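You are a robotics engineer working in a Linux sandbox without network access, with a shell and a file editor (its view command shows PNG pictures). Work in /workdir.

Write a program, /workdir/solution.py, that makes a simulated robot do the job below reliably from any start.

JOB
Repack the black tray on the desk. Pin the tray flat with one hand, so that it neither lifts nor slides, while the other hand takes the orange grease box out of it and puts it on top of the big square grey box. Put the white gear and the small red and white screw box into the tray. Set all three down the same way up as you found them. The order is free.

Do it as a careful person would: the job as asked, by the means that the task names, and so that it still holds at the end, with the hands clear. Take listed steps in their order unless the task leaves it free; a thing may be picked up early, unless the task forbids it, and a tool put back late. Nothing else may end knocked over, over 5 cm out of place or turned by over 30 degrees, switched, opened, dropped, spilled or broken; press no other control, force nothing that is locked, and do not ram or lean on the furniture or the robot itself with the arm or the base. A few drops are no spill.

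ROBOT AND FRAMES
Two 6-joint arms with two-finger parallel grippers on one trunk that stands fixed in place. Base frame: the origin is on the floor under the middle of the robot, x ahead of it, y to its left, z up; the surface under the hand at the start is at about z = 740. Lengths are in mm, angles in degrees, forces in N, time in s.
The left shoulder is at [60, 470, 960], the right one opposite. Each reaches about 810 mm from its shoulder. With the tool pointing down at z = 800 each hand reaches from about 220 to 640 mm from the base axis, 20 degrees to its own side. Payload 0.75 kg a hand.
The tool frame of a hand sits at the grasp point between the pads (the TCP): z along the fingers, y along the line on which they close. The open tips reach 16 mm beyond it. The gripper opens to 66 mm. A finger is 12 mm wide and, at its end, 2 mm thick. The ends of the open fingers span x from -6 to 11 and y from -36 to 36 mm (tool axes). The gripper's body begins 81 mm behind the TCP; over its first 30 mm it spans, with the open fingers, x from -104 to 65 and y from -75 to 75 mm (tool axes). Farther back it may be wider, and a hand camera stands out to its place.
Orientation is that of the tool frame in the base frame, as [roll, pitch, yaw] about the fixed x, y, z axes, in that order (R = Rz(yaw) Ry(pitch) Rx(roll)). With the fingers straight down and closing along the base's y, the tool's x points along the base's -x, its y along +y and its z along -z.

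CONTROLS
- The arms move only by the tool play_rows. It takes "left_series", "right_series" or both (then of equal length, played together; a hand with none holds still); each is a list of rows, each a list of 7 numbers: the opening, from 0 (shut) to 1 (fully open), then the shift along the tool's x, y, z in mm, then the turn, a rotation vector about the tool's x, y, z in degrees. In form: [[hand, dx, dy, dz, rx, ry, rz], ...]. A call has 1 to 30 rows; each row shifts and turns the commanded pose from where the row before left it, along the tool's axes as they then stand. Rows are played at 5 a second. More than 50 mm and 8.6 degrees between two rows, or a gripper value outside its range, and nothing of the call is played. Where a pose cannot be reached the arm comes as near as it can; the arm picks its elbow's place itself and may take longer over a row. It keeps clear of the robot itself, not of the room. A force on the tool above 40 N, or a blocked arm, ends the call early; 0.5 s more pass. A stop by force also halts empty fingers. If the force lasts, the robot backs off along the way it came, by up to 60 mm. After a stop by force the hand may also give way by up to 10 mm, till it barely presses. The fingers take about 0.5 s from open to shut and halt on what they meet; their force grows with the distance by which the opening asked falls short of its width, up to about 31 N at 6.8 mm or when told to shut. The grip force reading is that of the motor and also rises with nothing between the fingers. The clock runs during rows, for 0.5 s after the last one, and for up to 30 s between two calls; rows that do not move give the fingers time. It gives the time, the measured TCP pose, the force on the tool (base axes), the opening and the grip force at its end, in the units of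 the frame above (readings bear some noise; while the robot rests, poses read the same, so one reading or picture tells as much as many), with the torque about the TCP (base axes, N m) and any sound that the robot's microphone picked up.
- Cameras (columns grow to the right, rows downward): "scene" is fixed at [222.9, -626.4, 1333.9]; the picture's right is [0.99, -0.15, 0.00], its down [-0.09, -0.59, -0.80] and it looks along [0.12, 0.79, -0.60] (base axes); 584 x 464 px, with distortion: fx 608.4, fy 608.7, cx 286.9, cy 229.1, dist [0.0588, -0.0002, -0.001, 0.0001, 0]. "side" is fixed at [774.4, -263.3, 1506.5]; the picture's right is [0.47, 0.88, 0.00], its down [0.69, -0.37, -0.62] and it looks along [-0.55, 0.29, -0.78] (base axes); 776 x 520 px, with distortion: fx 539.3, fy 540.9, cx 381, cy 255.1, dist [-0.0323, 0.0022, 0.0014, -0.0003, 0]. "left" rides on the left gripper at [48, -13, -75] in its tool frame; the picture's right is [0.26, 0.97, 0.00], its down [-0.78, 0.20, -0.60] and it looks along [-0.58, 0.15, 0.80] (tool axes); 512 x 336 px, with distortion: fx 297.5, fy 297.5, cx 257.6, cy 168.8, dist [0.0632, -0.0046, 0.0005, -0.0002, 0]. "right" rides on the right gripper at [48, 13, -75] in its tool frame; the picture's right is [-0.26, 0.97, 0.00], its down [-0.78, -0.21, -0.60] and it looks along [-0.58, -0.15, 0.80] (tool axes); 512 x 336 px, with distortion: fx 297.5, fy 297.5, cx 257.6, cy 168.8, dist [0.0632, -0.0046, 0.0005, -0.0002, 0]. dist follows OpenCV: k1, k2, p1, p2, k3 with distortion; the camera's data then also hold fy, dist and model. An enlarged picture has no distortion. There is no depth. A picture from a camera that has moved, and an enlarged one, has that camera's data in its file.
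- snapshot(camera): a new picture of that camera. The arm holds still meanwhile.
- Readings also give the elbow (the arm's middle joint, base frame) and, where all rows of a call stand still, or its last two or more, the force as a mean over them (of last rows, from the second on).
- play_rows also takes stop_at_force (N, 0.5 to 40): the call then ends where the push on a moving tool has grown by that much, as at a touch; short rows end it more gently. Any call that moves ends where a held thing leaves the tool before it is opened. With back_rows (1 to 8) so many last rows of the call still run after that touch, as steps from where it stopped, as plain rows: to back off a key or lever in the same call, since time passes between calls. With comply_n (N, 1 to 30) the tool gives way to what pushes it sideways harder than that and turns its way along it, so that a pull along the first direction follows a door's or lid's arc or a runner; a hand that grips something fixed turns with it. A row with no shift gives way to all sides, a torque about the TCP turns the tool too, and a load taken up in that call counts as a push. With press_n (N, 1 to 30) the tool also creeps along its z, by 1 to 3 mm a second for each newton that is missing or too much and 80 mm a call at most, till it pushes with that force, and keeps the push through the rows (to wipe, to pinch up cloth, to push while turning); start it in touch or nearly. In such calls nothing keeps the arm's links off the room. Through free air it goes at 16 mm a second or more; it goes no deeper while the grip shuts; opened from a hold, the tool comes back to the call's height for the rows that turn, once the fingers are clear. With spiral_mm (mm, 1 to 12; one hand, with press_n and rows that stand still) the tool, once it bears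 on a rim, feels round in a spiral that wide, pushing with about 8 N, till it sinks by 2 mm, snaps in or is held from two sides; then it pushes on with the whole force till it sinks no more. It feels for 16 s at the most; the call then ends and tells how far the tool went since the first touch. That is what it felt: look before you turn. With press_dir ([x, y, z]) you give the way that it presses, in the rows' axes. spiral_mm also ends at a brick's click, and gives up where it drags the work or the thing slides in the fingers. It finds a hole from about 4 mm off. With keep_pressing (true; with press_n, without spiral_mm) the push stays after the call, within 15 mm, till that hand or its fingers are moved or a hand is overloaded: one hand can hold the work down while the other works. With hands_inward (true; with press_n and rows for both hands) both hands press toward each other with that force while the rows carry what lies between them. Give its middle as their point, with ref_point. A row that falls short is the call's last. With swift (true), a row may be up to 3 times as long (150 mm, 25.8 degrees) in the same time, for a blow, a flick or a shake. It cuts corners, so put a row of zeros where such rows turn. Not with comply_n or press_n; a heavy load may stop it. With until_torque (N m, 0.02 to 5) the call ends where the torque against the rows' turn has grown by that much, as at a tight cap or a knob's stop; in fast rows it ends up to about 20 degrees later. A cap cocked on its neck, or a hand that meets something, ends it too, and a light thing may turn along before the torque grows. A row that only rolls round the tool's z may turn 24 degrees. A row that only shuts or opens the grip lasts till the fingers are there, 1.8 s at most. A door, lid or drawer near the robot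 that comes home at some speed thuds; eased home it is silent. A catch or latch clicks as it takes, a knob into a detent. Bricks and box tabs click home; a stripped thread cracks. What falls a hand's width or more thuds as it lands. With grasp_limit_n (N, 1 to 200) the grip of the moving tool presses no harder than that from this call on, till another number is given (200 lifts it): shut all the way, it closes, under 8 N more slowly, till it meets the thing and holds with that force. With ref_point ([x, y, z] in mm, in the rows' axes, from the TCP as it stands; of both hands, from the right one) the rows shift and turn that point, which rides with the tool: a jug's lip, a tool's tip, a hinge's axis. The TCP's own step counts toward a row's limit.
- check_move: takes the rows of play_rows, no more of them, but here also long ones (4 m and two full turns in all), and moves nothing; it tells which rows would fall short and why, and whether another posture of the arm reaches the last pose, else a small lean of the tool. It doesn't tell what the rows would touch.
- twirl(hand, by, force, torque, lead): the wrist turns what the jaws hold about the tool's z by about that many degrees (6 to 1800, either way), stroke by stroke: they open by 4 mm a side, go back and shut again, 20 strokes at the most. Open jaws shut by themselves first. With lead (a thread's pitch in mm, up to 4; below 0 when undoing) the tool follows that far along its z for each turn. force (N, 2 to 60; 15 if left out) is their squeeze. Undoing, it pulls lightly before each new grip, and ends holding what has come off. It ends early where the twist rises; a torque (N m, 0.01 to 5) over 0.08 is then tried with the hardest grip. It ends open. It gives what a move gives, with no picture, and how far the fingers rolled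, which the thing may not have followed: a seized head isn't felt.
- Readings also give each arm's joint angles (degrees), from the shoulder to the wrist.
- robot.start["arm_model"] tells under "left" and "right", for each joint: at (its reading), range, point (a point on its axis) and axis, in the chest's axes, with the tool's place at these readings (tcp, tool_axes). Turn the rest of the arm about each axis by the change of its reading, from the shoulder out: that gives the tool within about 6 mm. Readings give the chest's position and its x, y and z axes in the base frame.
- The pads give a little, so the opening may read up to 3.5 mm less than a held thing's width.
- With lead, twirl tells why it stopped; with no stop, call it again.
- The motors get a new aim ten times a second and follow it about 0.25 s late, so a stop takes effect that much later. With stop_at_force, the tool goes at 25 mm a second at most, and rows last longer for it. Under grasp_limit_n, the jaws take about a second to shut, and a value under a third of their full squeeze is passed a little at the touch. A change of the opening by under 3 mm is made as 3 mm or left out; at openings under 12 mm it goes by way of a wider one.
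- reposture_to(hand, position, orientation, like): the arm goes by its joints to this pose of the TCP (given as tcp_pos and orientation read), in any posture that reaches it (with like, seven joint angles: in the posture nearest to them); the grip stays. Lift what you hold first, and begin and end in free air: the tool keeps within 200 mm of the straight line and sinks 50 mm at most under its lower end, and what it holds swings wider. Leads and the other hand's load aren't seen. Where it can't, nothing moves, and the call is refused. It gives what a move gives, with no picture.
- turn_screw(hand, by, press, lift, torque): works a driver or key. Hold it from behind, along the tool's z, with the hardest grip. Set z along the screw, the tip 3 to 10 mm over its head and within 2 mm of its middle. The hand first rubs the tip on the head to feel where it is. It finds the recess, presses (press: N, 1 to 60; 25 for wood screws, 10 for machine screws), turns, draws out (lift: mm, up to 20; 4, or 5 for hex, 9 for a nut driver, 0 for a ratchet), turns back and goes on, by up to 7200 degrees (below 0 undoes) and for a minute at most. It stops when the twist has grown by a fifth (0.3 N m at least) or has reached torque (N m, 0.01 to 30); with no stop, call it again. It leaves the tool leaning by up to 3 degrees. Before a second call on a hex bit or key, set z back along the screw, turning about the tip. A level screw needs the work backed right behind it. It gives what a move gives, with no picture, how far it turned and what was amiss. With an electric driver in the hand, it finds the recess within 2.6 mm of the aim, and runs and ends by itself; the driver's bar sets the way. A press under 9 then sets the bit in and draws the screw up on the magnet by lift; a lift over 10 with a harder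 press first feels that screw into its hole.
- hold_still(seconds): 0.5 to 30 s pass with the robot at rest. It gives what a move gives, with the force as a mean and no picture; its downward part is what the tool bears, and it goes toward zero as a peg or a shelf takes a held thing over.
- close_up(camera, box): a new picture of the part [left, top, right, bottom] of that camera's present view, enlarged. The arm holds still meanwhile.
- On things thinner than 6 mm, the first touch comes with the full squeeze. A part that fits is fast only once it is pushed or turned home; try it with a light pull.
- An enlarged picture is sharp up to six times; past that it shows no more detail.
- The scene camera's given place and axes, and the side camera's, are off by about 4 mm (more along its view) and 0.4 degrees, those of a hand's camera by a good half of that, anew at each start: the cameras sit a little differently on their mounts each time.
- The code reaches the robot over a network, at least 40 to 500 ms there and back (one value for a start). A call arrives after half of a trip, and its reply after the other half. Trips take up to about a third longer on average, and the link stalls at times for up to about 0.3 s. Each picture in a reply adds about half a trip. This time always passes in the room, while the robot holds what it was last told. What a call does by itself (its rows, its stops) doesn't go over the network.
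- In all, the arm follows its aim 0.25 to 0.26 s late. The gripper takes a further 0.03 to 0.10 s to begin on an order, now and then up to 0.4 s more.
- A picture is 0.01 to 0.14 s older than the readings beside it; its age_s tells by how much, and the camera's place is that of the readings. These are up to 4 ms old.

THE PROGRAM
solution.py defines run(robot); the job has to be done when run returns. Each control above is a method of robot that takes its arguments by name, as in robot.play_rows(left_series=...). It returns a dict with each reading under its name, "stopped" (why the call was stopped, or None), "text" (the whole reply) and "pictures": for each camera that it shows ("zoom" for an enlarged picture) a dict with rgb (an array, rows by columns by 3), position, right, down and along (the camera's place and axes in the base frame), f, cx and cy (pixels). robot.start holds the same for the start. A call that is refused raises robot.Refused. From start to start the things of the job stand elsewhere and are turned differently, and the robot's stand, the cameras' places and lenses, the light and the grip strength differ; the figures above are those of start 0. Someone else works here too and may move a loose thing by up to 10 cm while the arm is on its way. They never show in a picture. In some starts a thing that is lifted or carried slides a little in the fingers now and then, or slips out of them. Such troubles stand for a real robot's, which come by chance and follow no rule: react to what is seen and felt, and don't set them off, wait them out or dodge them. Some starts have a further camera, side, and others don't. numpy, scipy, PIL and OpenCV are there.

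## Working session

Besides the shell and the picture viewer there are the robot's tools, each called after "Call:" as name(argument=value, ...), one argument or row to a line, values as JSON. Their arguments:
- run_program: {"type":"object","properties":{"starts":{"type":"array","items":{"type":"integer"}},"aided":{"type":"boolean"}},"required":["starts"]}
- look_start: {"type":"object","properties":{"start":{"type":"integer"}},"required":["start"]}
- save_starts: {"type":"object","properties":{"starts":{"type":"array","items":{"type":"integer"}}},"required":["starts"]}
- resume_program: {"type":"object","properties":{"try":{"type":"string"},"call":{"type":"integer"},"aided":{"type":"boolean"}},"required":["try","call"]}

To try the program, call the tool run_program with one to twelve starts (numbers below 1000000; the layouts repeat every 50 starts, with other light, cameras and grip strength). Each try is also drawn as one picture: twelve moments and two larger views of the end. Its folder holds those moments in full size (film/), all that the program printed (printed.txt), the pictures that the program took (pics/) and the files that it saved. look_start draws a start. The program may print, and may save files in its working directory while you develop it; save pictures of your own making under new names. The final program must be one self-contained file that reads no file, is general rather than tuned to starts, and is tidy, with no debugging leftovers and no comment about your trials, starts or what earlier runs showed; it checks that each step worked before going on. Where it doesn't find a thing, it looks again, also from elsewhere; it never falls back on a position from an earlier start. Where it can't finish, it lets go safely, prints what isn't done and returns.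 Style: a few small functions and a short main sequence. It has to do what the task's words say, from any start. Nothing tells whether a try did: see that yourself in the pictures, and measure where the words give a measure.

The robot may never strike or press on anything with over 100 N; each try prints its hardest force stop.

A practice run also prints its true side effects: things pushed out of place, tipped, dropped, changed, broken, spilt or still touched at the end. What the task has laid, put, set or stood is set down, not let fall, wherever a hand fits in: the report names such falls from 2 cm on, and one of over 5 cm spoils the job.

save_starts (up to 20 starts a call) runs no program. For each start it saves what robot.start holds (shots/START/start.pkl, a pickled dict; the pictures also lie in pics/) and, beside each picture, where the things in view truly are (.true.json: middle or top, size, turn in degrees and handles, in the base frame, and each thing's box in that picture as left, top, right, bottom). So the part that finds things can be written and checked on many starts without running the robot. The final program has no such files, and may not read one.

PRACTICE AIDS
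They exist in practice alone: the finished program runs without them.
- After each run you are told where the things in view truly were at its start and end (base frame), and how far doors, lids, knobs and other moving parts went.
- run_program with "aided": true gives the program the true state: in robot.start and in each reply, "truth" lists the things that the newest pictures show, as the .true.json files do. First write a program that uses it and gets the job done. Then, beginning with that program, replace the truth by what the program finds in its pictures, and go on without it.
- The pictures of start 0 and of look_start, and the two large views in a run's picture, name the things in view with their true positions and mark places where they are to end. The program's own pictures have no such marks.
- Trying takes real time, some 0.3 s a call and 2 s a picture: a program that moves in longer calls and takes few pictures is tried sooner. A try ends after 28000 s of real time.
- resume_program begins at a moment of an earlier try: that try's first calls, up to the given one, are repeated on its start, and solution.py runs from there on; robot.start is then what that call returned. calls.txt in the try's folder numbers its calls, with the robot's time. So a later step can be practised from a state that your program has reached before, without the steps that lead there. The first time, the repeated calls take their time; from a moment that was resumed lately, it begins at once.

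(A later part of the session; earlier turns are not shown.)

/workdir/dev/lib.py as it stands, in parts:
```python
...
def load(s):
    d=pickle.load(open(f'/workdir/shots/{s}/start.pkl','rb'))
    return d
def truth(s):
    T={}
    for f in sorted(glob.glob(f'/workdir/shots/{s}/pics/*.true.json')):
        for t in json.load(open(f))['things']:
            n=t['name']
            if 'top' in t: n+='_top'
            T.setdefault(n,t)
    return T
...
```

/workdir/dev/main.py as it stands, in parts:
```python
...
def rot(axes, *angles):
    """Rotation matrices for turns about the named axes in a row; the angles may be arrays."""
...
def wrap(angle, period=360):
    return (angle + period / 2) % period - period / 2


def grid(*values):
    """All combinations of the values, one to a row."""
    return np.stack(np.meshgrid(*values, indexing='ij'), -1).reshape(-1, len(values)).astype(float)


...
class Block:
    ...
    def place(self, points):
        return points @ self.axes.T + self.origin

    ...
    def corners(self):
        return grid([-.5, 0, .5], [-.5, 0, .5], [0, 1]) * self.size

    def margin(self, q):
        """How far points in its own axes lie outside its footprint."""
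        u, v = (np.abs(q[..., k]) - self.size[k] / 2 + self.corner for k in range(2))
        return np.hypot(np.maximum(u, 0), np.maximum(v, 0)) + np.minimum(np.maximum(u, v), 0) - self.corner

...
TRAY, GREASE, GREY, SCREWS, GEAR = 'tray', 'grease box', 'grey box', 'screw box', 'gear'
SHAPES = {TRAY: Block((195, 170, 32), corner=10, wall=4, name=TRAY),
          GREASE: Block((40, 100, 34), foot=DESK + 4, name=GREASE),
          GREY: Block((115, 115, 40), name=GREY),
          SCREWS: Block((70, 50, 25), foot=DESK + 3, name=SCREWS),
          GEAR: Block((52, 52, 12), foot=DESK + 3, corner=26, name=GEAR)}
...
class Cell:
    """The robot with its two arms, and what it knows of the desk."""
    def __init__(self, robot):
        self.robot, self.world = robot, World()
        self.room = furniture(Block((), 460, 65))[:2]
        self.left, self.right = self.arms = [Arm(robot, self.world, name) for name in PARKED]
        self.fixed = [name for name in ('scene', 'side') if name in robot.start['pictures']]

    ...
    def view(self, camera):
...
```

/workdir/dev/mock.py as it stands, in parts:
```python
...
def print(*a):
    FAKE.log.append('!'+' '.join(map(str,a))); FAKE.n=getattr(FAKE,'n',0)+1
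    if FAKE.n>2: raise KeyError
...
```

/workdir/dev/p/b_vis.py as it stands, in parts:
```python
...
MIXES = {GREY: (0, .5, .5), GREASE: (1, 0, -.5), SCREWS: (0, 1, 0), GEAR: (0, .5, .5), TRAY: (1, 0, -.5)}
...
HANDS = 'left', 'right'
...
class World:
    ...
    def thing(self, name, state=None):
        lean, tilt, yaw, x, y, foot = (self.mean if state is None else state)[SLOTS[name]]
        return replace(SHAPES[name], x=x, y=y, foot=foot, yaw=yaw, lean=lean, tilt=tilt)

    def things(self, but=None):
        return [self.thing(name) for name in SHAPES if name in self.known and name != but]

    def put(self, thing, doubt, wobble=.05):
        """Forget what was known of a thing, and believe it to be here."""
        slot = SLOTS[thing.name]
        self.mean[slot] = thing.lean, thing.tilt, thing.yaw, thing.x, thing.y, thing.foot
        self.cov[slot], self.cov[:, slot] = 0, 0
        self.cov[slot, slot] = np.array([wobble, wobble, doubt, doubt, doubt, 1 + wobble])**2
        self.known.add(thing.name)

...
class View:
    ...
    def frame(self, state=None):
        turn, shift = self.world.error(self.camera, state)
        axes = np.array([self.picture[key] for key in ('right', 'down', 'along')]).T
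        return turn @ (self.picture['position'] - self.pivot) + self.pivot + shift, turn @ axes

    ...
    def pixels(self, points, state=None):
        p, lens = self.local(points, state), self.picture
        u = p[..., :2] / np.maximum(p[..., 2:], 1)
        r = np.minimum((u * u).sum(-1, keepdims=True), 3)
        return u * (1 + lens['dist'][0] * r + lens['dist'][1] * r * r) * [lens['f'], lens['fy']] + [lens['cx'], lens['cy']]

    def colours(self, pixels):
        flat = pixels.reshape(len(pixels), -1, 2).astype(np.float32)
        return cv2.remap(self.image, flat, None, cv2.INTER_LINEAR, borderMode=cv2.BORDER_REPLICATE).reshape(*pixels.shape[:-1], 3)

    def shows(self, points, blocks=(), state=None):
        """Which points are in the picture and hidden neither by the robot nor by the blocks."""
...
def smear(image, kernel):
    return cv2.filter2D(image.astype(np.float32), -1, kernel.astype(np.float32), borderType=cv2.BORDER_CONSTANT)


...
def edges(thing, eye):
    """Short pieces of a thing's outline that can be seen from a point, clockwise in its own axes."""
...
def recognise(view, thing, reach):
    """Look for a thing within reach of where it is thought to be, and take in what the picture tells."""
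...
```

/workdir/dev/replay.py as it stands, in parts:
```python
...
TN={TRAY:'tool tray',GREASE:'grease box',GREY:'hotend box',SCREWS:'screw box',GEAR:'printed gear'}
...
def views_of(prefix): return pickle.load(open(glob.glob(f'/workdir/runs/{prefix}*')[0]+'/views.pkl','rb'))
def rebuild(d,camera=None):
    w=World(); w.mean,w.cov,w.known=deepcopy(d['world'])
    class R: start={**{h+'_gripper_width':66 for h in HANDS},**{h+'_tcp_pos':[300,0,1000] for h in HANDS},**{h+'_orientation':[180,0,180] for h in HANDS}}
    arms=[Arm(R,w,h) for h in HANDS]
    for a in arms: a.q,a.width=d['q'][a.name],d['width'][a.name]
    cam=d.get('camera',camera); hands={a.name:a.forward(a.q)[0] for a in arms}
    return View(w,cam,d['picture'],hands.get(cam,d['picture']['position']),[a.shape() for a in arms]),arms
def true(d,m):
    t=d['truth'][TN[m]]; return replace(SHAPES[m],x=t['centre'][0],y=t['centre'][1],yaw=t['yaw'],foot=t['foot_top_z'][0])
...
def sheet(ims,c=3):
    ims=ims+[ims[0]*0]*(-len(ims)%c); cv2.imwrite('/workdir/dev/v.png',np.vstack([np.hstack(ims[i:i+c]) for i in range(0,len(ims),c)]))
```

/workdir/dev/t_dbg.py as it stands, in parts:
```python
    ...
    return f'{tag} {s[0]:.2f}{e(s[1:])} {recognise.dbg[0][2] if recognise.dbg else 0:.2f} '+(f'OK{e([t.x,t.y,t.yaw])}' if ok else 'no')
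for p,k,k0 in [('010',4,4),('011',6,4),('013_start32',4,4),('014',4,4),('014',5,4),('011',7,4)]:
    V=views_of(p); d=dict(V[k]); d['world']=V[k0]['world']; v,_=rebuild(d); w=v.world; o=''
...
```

View /workdir/dev/v.png

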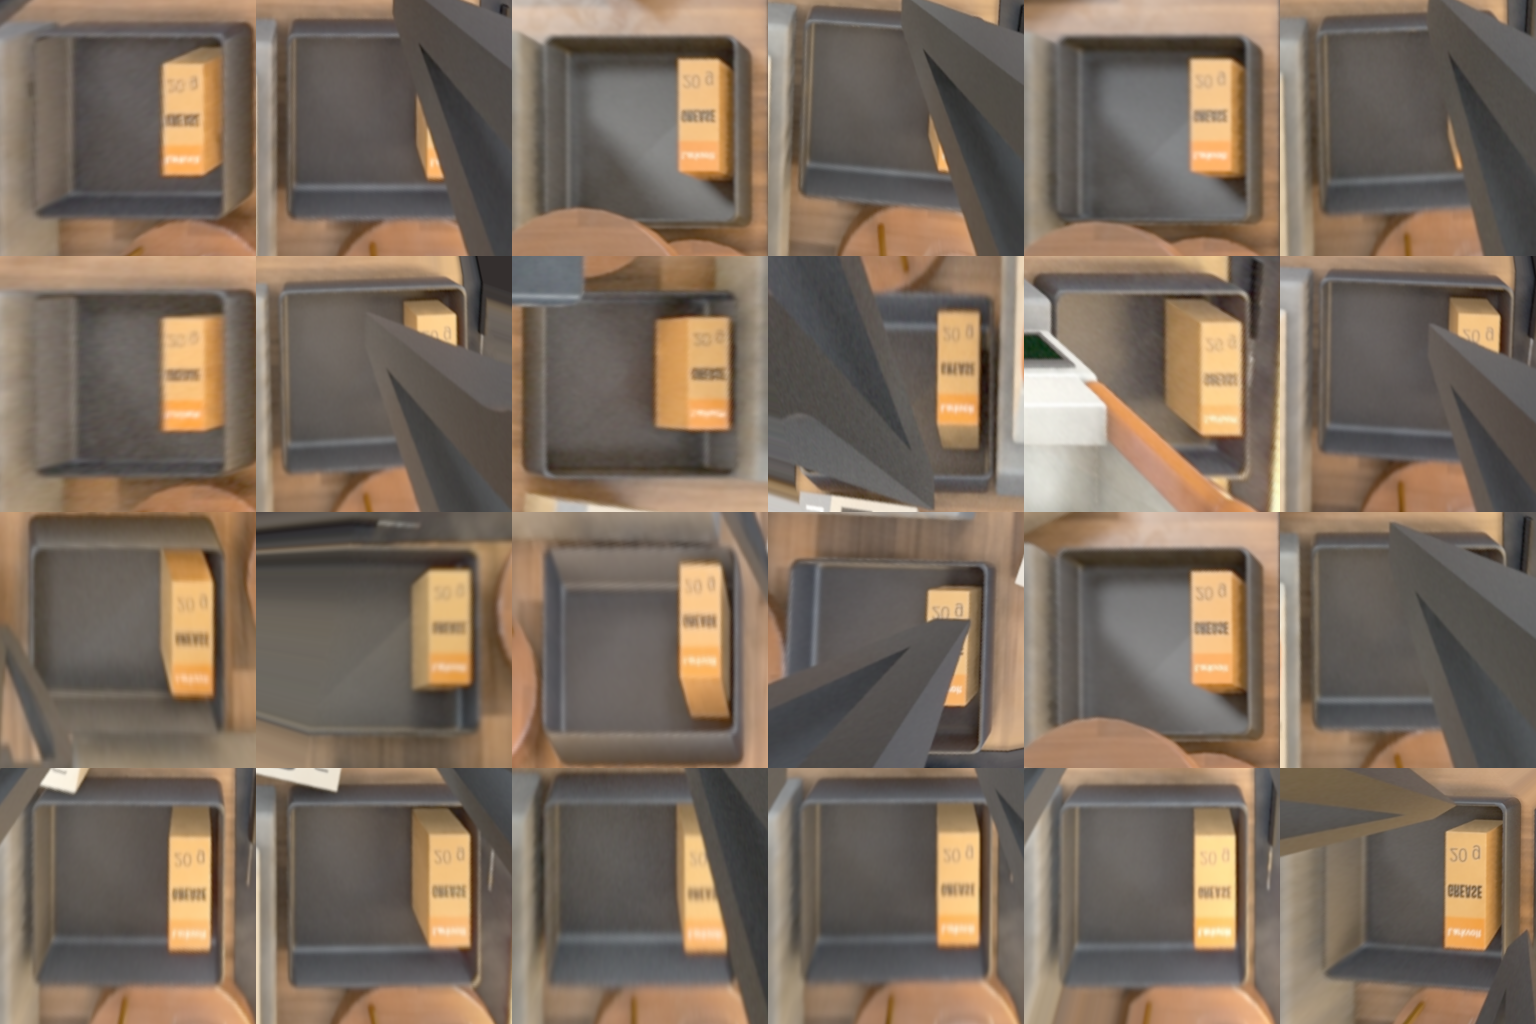

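```bash
cd /workdir/dev; export OMP_NUM_THREADS=1 OPENBLAS_NUM_THREADS=1; cat > mkset.py <<'E'
"""Views with cameras calibrated on the true boxes, for tests of the tray finder."""
exec(open('/workdir/dev/replay.py').read()); import lib
from multiprocessing import Pool
def one(n):
    class R:
        start=lib.load(n)
        def snapshot(camera): return {'pictures':R.start['pictures']}
    tr=lib.truth(n); T={m:replace(SHAPES[m],x=tr[k]['centre'][0],y=tr[k]['centre'][1],yaw=tr[k]['yaw']) for m,k in TN.items()}; out=[]
    for cam in ('scene','side','left','right'):
        c=Cell(R); w=c.world
        for m in (GREY,SCREWS,GREASE): w.put(T[m],1)
        v=c.view(cam); k=sum(recognise(v,T[m],45*(cam in HANDS)) for m in (GREY,SCREWS,GREASE) if v.shows(T[m].place(T[m].corners()[1::2])).mean()>.4)
        if k>=1+(cam in HANDS):
            out.append(dict(tag=f'{n}{cam}',camera=cam,picture=v.picture,world=(w.mean,w.cov,w.known),q={a.name:a.q for a in c.arms},width={a.name:a.width for a in c.arms},truth=tr))
    return out
S=sum(Pool(2).map(one,range(50)),[])
for p,k,k0 in [('010',4,4),('011',6,4),('013_start32',4,4),('014',4,4),('014',5,4),('011',7,4)]:
    V=views_of(p); d=dict(V[k]); d['world']=V[k0]['world']; v,_=rebuild(d); w=v.world
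    for m in (GREY,GREASE,SCREWS): w.put(true(d,m),1)
    for m in (GREY,GREASE,SCREWS):
        t=w.thing(m)
        if v.shows(t.place(t.corners()[1::2])).mean()>.5: recognise(v,t,45)
    d['world']=w.mean,w.cov,w.known-{TRAY}; d['tag']=f'r{p}_{k}'; S.append(d)
pickle.dump(S,open('set.pkl','wb')); print(len(S))
E
rm acc.pkl; time python mkset.py
cat > t_wire.py <<'E'
exec(open('/workdir/dev/replay.py').read())
from multiprocessing import Pool
S=pickle.load(open('set.pkl','rb'))
P=dict(eps=.03,blur=.7,dark=12,step=2.5); P.update({a.split('=')[0]:float(a.split('=')[1]) for a in sys.argv[1:] if '=' in a})
def wire(view,thing,reach):
    s=P['step']
    def square(half): return grid(*[np.arange(-half, half + 1) * s] * 2, 0).reshape(2 * half + 1, -1, 3)
    rim=int(135/s); ground,patch=square(int(reach/s)+rim)+[thing.x,thing.y,0],square(rim)
    others=[replace(o,size=np.add(o.size,4)) for o in view.world.things(TRAY)]
    maps=[];cols=[];seens=[]
    for z in (thing.top-1,thing.seat):
        L=ground+[0,0,z]; rgb=view.colours(view.pixels(L)); seen=view.shows(L,others); cols.append(rgb); seens.append(seen)
        g=np.gradient(cv2.GaussianBlur(np.log(rgb+10),(0,0),P['blur']),axis=(0,1)); g=g[0]+1j*g[1]
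        t=(g*g).mean(-1)/((np.abs(g)**2).mean(-1)+P['eps']**2)*seen
        maps.append(t)
    t=maps[0]+maps[1]; rgb=np.max(cols,0); seen=np.all(seens,0); bad=seen*np.clip(rgb@MIXES[TRAY]/25-2,0,1)
    yaws=np.arange(0,180,2); sc=[]
    for yaw in yaws:
        m=thing.margin(patch@rot('Z',yaw)); n=np.gradient(m); n=(n[0]+1j*n[1])/s; k=np.exp(-((m+3)/3)**2); k=k*n*n/k.sum()/2; fl=m<-6
        sc.append((smear(t.real,k.real)+smear(t.imag,k.imag)-P['dark']*smear(bad,fl/fl.sum()))[rim:-rim,rim:-rim])
    sc=np.array(sc); ground=ground[rim:-rim,rim:-rim]; out=[]
    for _ in range(2):
        k,i,j=np.unravel_index(sc.argmax(),sc.shape); out.append((sc[k,i,j],*ground[i,j,:2],yaws[k]))
        sc[np.abs(wrap(yaws-yaws[k],180))<8]-=9*(np.linalg.norm(ground-ground[i,j],axis=-1)<10)
    return out
def one(d):
    v,_=rebuild(d); T=true(d,TRAY); vis=v.shows(T.place(edges(T,v.frame()[0]).mean(1))).mean()
    if vis<.5: return None
    o=wire(v,replace(SHAPES[TRAY],x=T.x+17,y=T.y-21),110)
    return d['tag'],d['camera'],vis,o[0][0],o[1][0],o[0][1]-T.x,o[0][2]-T.y,wrap(o[0][3]-T.yaw,180)
R=[r for r in Pool(2).map(one,S) if r]
for cam in ('scene','side','left','right'):
    Q=[r for r in R if r[1]==cam]; good=[r for r in Q if np.hypot(*r[5:7])<7 and abs(r[7])<4]
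    if good: print(cam,len(good),'/',len(Q),'score',np.percentile([r[3] for r in good],[0,10,50])*100,'margin',np.percentile([r[3]-r[4] for r in good],[0,10,50])*100)
    if 'v' in sys.argv: print('  ',' | '.join('%s v%.1f %.2f %.2f %.0f %.0f %.0f'%(r[0],*r[2:]) for r in Q if r not in good or r[0][0]=='r'))
E
time python t_wire.py v
```

```text
104
scene 9 / 44 score [-57.7 -53.7  -7.8] margin [2.9 3.3 7.3]
   0scene v1.0 0.53 0.38 -0 9 0 | 1scene v0.6 0.16 0.16 10 62 -86 | 3scene v1.0 0.37 0.26 -6 9 0 | 5scene v1.0 0.65 0.53 2 9 0 | 7scene v1.0 0.57 0.43 -0 9 0 | 8scene v1.0 0.60 0.37 -0 9 0 | 11scene v1.0 0.56 0.44 -0 9 0 | 12scene v0.8 0.52 0.41 2 9 0 | 14scene v0.6 0.25 0.20 -3 62 -2 | 16scene v0.9 -0.10 -0.11 127 89 -34 | 17scene v1.0 0.16 0.08 -6 9 0 | 18scene v0.9 0.34 0.14 -0 9 0 | 19scene v0.6 0.20 0.15 -0 66 -2 | 20scene v1.0 -3.31 -3.31 -6 -38 0 | 23scene v0.8 -0.03 -0.04 127 76 64 | 25scene v1.0 -0.28 -0.31 -16 6 12 | 26scene v1.0 0.54 0.44 -3 9 0 | 27scene v1.0 0.17 0.10 2 19 1 | 28scene v1.0 0.55 0.52 2 9 1 | 29scene v0.9 0.55 0.41 -0 9 0 | 30scene v1.0 0.60 0.53 2 9 1 | 32scene v0.7 0.35 0.22 -0 9 0 | 34scene v1.0 0.29 0.23 -6 9 0 | 35scene v1.0 0.27 0.20 -6 9 0 | 36scene v1.0 0.03 -0.02 -6 9 0 | 37scene v1.0 -1.23 -1.35 -93 -58 -82 | 38scene v1.0 0.66 0.52 -0 9 0 | 40scene v1.0 0.40 0.35 -6 9 0 | 41scene v1.0 0.26 0.13 -6 9 0 | 42scene v1.0 0.62 0.51 2 9 0 | 43scene v1.0 -0.56 -0.65 -6 9 0 | 44scene v1.0 -0.03 -0.15 -13 4 7 | 45scene v1.0 0.63 0.45 -0 9 0 | 48scene v1.0 0.63 0.48 2 9 0 | 49scene v0.9 0.48 0.32 -0 9 0
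side 4 / 47 score [-63.7 -51.1 -18.3] margin [3.7 4.4 8.7]
   0side v1.0 0.18 0.14 -6 9 0 | 1side v1.0 0.25 0.18 -6 9 0 | 2side v1.0 0.10 -0.03 -10 12 8 | 3side v0.7 0.21 0.17 -3 72 0 | 4side v1.0 0.57 0.50 2 9 0 | 5side v1.0 0.61 0.49 -0 9 0 | 8side v0.9 -0.46 -0.46 20 69 -20 | 9side v0.8 0.28 0.15 -0 9 0 | 10side v1.0 -0.36 -0.43 -6 9 0 | 11side v0.6 0.18 0.13 -0 66 0 | 12side v1.0 -3.64 -3.68 127 89 72 | 14side v0.9 0.48 0.29 -0 9 0 | 15side v1.0 -0.26 -0.27 -6 9 0 | 16side v0.5 0.33 0.28 -0 9 0 | 17side v0.8 0.26 0.08 -0 9 0 | 18side v1.0 0.34 0.23 -6 9 0 | 19side v1.0 0.45 0.31 -6 9 0 | 20side v1.0 0.21 0.07 -6 9 0 | 22side v1.0 0.48 0.34 -3 12 2 | 23side v1.0 0.67 0.52 -0 9 0 | 25side v1.0 0.62 0.53 -0 9 0 | 26side v1.0 0.66 0.53 -0 9 0 | 27side v0.8 0.00 -0.01 127 89 5 | 28side v1.0 0.57 0.48 -0 9 1 | 29side v1.0 -0.19 -0.21 -6 9 0 | 30side v0.7 0.38 0.29 4 9 1 | 31side v1.0 0.50 0.45 -6 9 0 | 32side v1.0 0.55 0.52 -0 9 0 | 33side v1.0 -2.17 -2.20 -66 -131 59 | 34side v1.0 -2.14 -2.27 4 -131 6 | 35side v0.9 0.41 0.26 -0 9 0 | 36side v0.8 0.53 0.40 -0 9 0 | 37side v0.6 0.04 -0.01 -93 -56 -6 | 39side v0.7 0.11 0.08 127 -4 4 | 40side v0.9 -2.36 -2.40 -6 -131 0 | 41side v1.0 -3.25 -3.39 -93 89 8 | 42side v1.0 -1.75 -1.79 -78 -61 -80 | 44side v1.0 0.45 0.26 -0 9 -3 | 45side v1.0 -2.92 -2.98 -6 -41 0 | 46side v1.0 0.57 0.34 -0 9 0 | 47side v0.9 0.12 0.07 7 16 3 | 48side v1.0 -2.66 -2.69 -93 -56 -84 | 49side v0.8 0.48 0.39 -0 9 0
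left 6 / 8 score [11.6 12.3 44.4] margin [ 0.4  4.9 12.9]
   35left v0.8 0.50 0.50 -0 9 -2 | r010_4 v1.0 0.48 0.30 -3 -1 0 | r011_6 v1.0 0.12 -0.04 -0 2 0 | r013_start32_4 v0.7 0.29 0.28 -6 9 -4 | r014_4 v0.9 0.44 0.34 -0 -1 0 | r014_5 v1.0 0.44 0.24 2 -1 0
   r011_7 v0.8 0.20 0.05 -3 9 2
real	0m30.369s
user	0m47.321s
sys	0m1.196s

real	1m15.588s
user	2m3.984s
sys	0m10.664s
```

```bash
cd /workdir/dev; export OMP_NUM_THREADS=1 OPENBLAS_NUM_THREADS=1; cat > /tmp/rect.py <<'E'
exec(open('/workdir/dev/replay.py').read())
S={d['tag']:d for d in pickle.load(open('/workdir/dev/set.pkl','rb'))}
ims=[]
for tag in sys.argv[1:]:
    d=S[tag]; v,_=rebuild(d); t=true(d,TRAY)
    for z in (31,4):
        g=grid(np.arange(-128,128,2/3),np.arange(-128,128,2/3),0).reshape(384,384,3)
        P=t.place(g+[0,0,z]); im=v.colours(v.pixels(P)); im=(255*(im/255).clip(0,1)**.55)[:,:,::-1].astype(np.uint8).copy()
        im[(np.abs(t.margin(g))<.35)&((np.arange(384)[:,None]+np.arange(384))%16<6)]=(0,255,0); ims.append(im)
sheet(ims,4)
E
python /tmp/rect.py 0scene 8scene 20scene 4side 45side 25scene
```

```text
(no output)
```

View /workdir/dev/v.png

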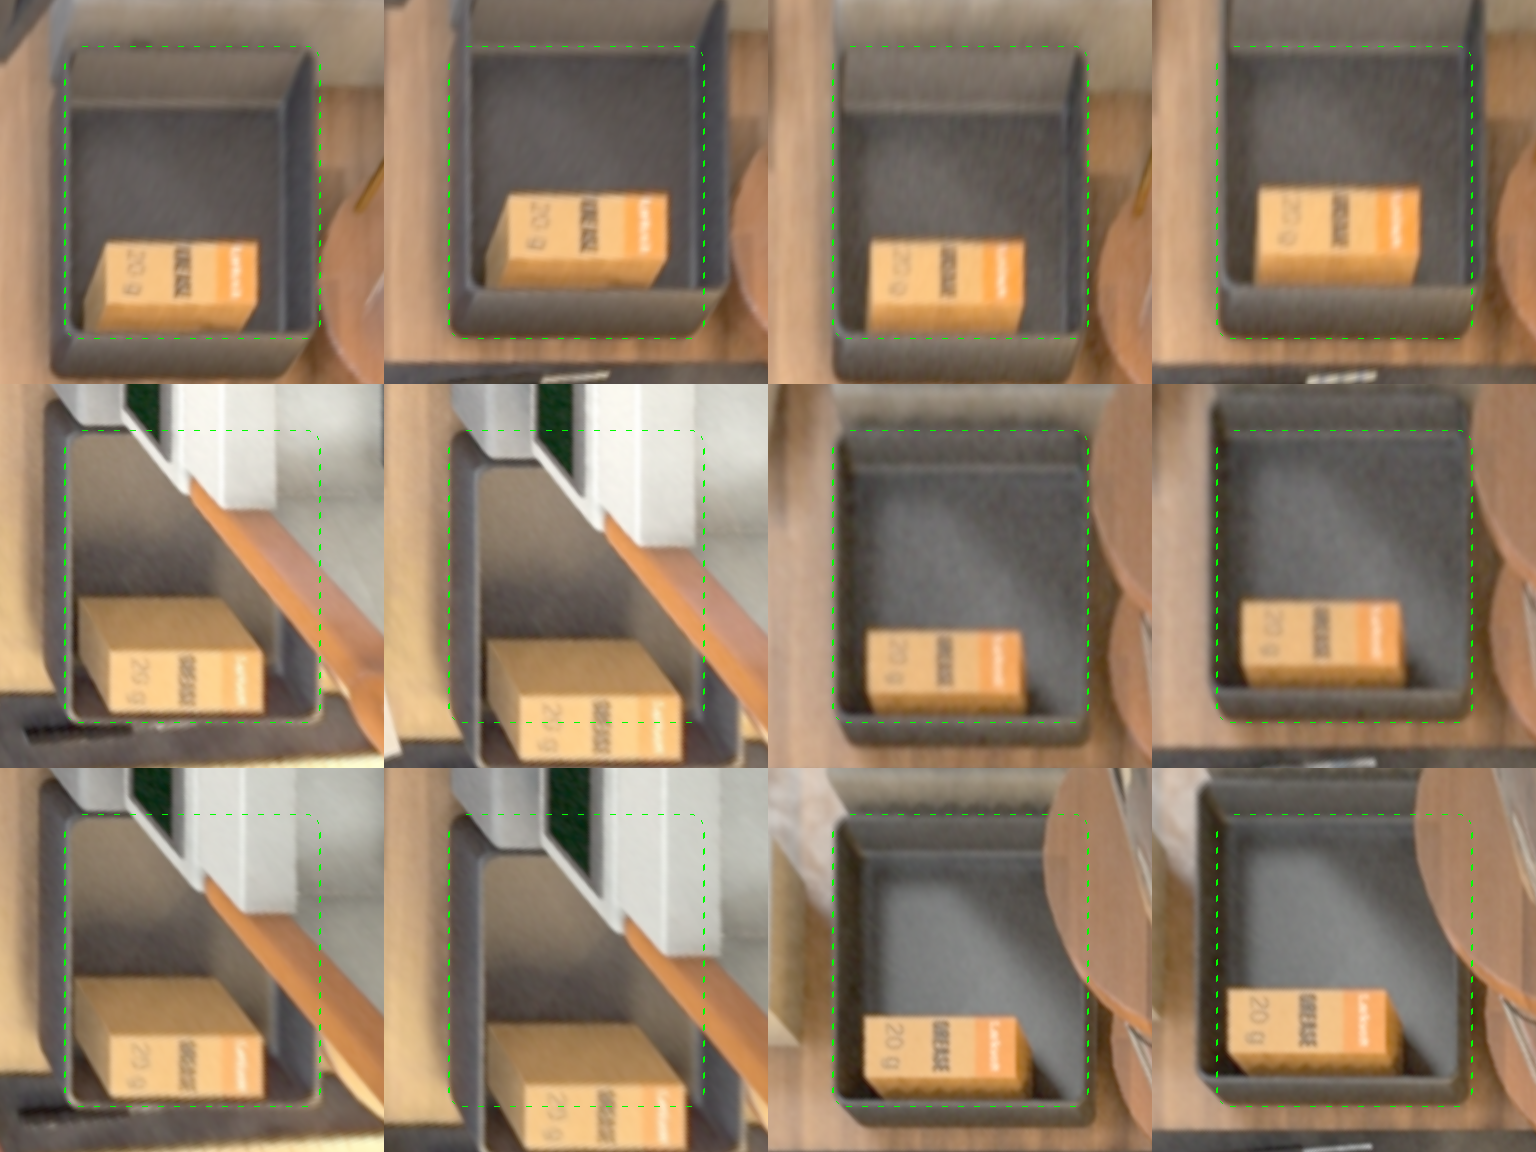

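```bash
cd /workdir/dev; export OMP_NUM_THREADS=1 OPENBLAS_NUM_THREADS=1; sed -i 's/rgb=np.max(cols,0)/rgb=np.min(cols,0)/' t_wire.py; python t_wire.py v dark=2; python t_wire.py dark=1 eps=.05
```

```text
scene 38 / 44 score [31.6 49.4 66.2] margin [0.4 3.5 8.1]
   9scene v1.0 0.51 0.49 -18 2 0 | 16scene v0.9 0.55 0.52 -16 -4 -2 | 20scene v1.0 0.16 0.16 -0 -64 2 | 37scene v1.0 0.22 0.20 -26 -51 40 | 43scene v1.0 0.53 0.52 -16 -1 0 | 44scene v1.0 0.57 0.51 -8 2 1
side 38 / 47 score [35.5 47.9 61.6] margin [1.6 3.2 7.3]
   12side v1.0 -0.11 -0.12 -88 -131 -68 | 33side v1.0 0.17 0.15 -0 -131 31 | 34side v1.0 0.18 0.17 27 -111 36 | 37side v0.6 0.21 0.20 -20 -21 50 | 40side v0.9 0.16 0.16 -6 -111 -56 | 41side v1.0 0.13 0.11 -23 -121 -62 | 42side v1.0 0.11 0.11 -18 -118 -54 | 45side v1.0 0.20 0.18 -3 -64 2 | 48side v1.0 0.18 0.18 -40 -104 -68
left 5 / 8 score [66.4 66.5 66.9] margin [6.5 7.1 9.1]
   35left v0.8 0.58 0.58 -0 12 0 | 39left v0.6 0.40 0.38 -3 12 2 | r010_4 v1.0 0.73 0.56 -3 -1 0 | r011_6 v1.0 0.67 0.58 -0 2 0 | r013_start32_4 v0.7 0.51 0.47 -6 16 0 | r014_4 v0.9 0.66 0.59 -0 -4 0 | r014_5 v1.0 0.74 0.60 -0 -4 0
right 1 / 1 score [49.9 49.9 49.9] margin [2.6 2.6 2.6]
   r011_7 v0.8 0.50 0.47 -3 -6 2
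scene 40 / 44 score [28.5 44.9 58.9] margin [0.8 1.5 7.3]
side 38 / 47 score [32.9 45.  55. ] margin [2.  3.8 6.7]
left 5 / 8 score [59.4 59.6 61.4] margin [5.7 6.3 7.7]
right 1 / 1 score [43.3 43.3 43.3] margin [2.8 2.8 2.8]
```

```bash
cd /workdir/dev; export OMP_NUM_THREADS=1 OPENBLAS_NUM_THREADS=1; python - <<'E'
s=open('t_wire.py').read()
s=s.replace("P=dict(eps=.03,blur=.7,dark=12,step=2.5)","P=dict(eps=.04,blur=.7,dark=1,step=3,sil=.5,e2=.06,w=3,off=3,chroma=0)")
s=s.replace("    yaws=np.arange(0,180,2); sc=[]","""    g=np.gradient(cv2.GaussianBlur(np.log(10+np.abs(np.max(cols,0)@[1,0,-P['chroma']])),(0,0),P['blur'])); g=g[0]+1j*g[1]; g=g/np.hypot(np.abs(g),P['e2'])*seen
    yaws=np.arange(0,180,2); sc=[]""")
s=s.replace("k=np.exp(-((m+3)/3)**2); k=k*n*n/k.sum()/2;","k=np.exp(-((m+P['off'])/P['w'])**2); k=k*n*n/k.sum()/2; k2=np.exp(-((m+1)/3)**2); k2=k2*n/k2.sum()*P['sil'];")
s=s.replace("+smear(t.imag,k.imag)-","+smear(t.imag,k.imag)+smear(g.real,k2.real)+smear(g.imag,k2.imag)-")
s=s.replace("    if vis<.5: return None","    vis=v.shows(T.place(edges(T,v.frame()[0]).mean(1)),[]).mean()*(1-(v.frame()[0][1]>300 and v.frame()[0][0]>300))\n    if vis<.5: return None")
open('t_wire.py','w').write(s)
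E
python t_wire.py v; python t_wire.py v chroma=.5; python t_wire.py v chroma=.5 sil=1 off=2.5 w=2.5
```

```text
scene 38 / 44 score [61.7 73.2 90.2] margin [ 3.2  7.7 12.7]
   1scene v0.6 0.45 0.42 -1 -36 2 | 10scene v0.9 0.74 0.65 -1 12 0 | 19scene v0.6 0.57 0.56 -1 -39 6 | 20scene v1.0 0.44 0.43 2 -66 4 | 31scene v0.9 0.89 0.87 -4 -6 0 | 37scene v1.0 0.36 0.35 -28 -51 40
side 35 / 47 score [43.5 71.9 83.7] margin [ 2.3  6.5 12.9]
   3side v0.7 0.62 0.61 -4 -33 4 | 12side v1.0 0.11 0.10 -4 -69 6 | 16side v0.5 0.63 0.60 -4 -15 -88 | 19side v1.0 0.90 0.84 -4 -6 0 | 33side v1.0 0.42 0.39 -13 -21 -87 | 34side v1.0 0.32 0.32 11 -45 -88 | 37side v0.6 0.35 0.33 -22 -21 50 | 40side v0.9 0.28 0.27 -10 -84 38 | 41side v1.0 0.35 0.32 2 -69 4 | 42side v1.0 0.28 0.28 -19 -96 36 | 45side v1.0 0.48 0.47 -4 -66 4 | 48side v1.0 0.33 0.32 -55 -75 -64
left 3 / 8 score [89.7 90.6 94.4] margin [ 8.6  9.8 15. ]
   12left v0.9 0.88 0.84 -1 12 0 | 35left v0.8 0.87 0.75 -4 12 -2 | 39left v0.6 0.58 0.56 -1 12 2 | r010_4 v1.0 0.94 0.74 -4 0 0 | r011_6 v1.0 0.80 0.76 -1 12 0 | r013_start32_4 v0.7 0.79 0.66 -4 12 0 | r014_4 v0.9 0.90 0.81 -1 3 -2 | r014_5 v1.0 0.97 0.82 -4 3 0
right 1 / 1 score [72.5 72.5 72.5] margin [10.3 10.3 10.3]
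   r011_7 v0.8 0.73 0.62 -1 0 2
scene 38 / 44 score [61.6 77.1 94.5] margin [ 2.9  8.6 13.3]
   1scene v0.6 0.45 0.41 -1 -33 2 | 10scene v0.9 0.74 0.64 -1 12 0 | 19scene v0.6 0.57 0.56 -1 -39 6 | 20scene v1.0 0.43 0.43 11 -48 -88 | 31scene v0.9 0.92 0.89 -4 -6 0 | 37scene v1.0 0.37 0.36 -28 -51 40
side 36 / 47 score [44.4 73.5 88.3] margin [ 2.3  7.2 12.6]
   3side v0.7 0.63 0.62 -4 -33 2 | 12side v1.0 0.08 0.07 -4 -69 6 | 16side v0.5 0.64 0.62 -4 -15 -88 | 33side v1.0 0.42 0.37 -13 -21 -87 | 34side v1.0 0.32 0.31 11 -48 -88 | 37side v0.6 0.35 0.34 -22 -21 50 | 40side v0.9 0.29 0.27 -10 -84 38 | 41side v1.0 0.33 0.31 2 -69 4 | 42side v1.0 0.29 0.28 -19 -96 36 | 45side v1.0 0.47 0.46 -1 -66 4 | 48side v1.0 0.33 0.33 -55 -75 -64
left 3 / 8 score [89.6 90.7 95.3] margin [ 9.3 10.5 15.3]
   12left v0.9 0.90 0.85 -1 12 0 | 35left v0.8 0.87 0.76 -4 12 -2 | 39left v0.6 0.58 0.56 -4 12 2 | r010_4 v1.0 0.95 0.76 -4 0 0 | r011_6 v1.0 0.79 0.78 -1 12 0 | r013_start32_4 v0.7 0.78 0.66 -4 12 0 | r014_4 v0.9 0.90 0.80 -1 3 -2 | r014_5 v1.0 0.98 0.83 -4 3 0
right 1 / 1 score [73.2 73.2 73.2] margin [10.7 10.7 10.7]
   r011_7 v0.8 0.73 0.62 -1 0 2
scene 36 / 44 score [ 93.  102.8 128.8] margin [ 4.2  9.9 17.5]
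   1scene v0.6 0.62 0.58 -4 -36 4 | 10scene v0.9 1.01 0.85 -1 12 -2 | 14scene v0.6 0.85 0.81 -1 -45 2 | 18scene v0.9 1.20 1.08 -4 -6 0 | 19scene v0.6 0.81 0.79 -1 -39 6 | 20scene v1.0 0.65 0.63 11 -48 -88 | 31scene v0.9 1.20 1.18 -4 9 0 | 37scene v1.0 0.53 0.53 -37 -42 40
side 35 / 47 score [ 55.3  95.2 120.1] margin [ 1.   8.2 17.1]
   3side v0.7 0.88 0.81 -4 -33 4 | 8side v0.9 1.01 0.97 -4 -33 2 | 12side v1.0 0.23 0.19 -7 -42 4 | 16side v0.5 0.88 0.82 -4 -15 -88 | 33side v1.0 0.61 0.57 -13 -12 89 | 34side v1.0 0.48 0.47 11 -45 -88 | 37side v0.6 0.50 0.48 -25 -21 50 | 40side v0.9 0.43 0.40 -10 -84 38 | 41side v1.0 0.51 0.49 5 -69 4 | 42side v1.0 0.47 0.46 5 -54 -88 | 45side v1.0 0.68 0.67 -4 -66 4 | 48side v1.0 0.50 0.48 2 -69 2
left 3 / 8 score [121.8 122.  122.9] margin [13.1 14.  17.7]
   12left v0.9 1.22 1.13 -1 15 0 | 35left v0.8 1.19 1.02 -4 12 -2 | 39left v0.6 0.78 0.76 -4 12 2 | r010_4 v1.0 1.23 1.05 -1 3 -2 | r011_6 v1.0 1.07 1.02 -1 12 0 | r013_start32_4 v0.7 1.07 0.92 -4 12 0 | r014_4 v0.9 1.22 1.09 2 3 -2 | r014_5 v1.0 1.35 1.01 -4 3 0
right 1 / 1 score [101.4 101.4 101.4] margin [17.8 17.8 17.8]
   r011_7 v0.8 1.01 0.84 -1 0 2
```

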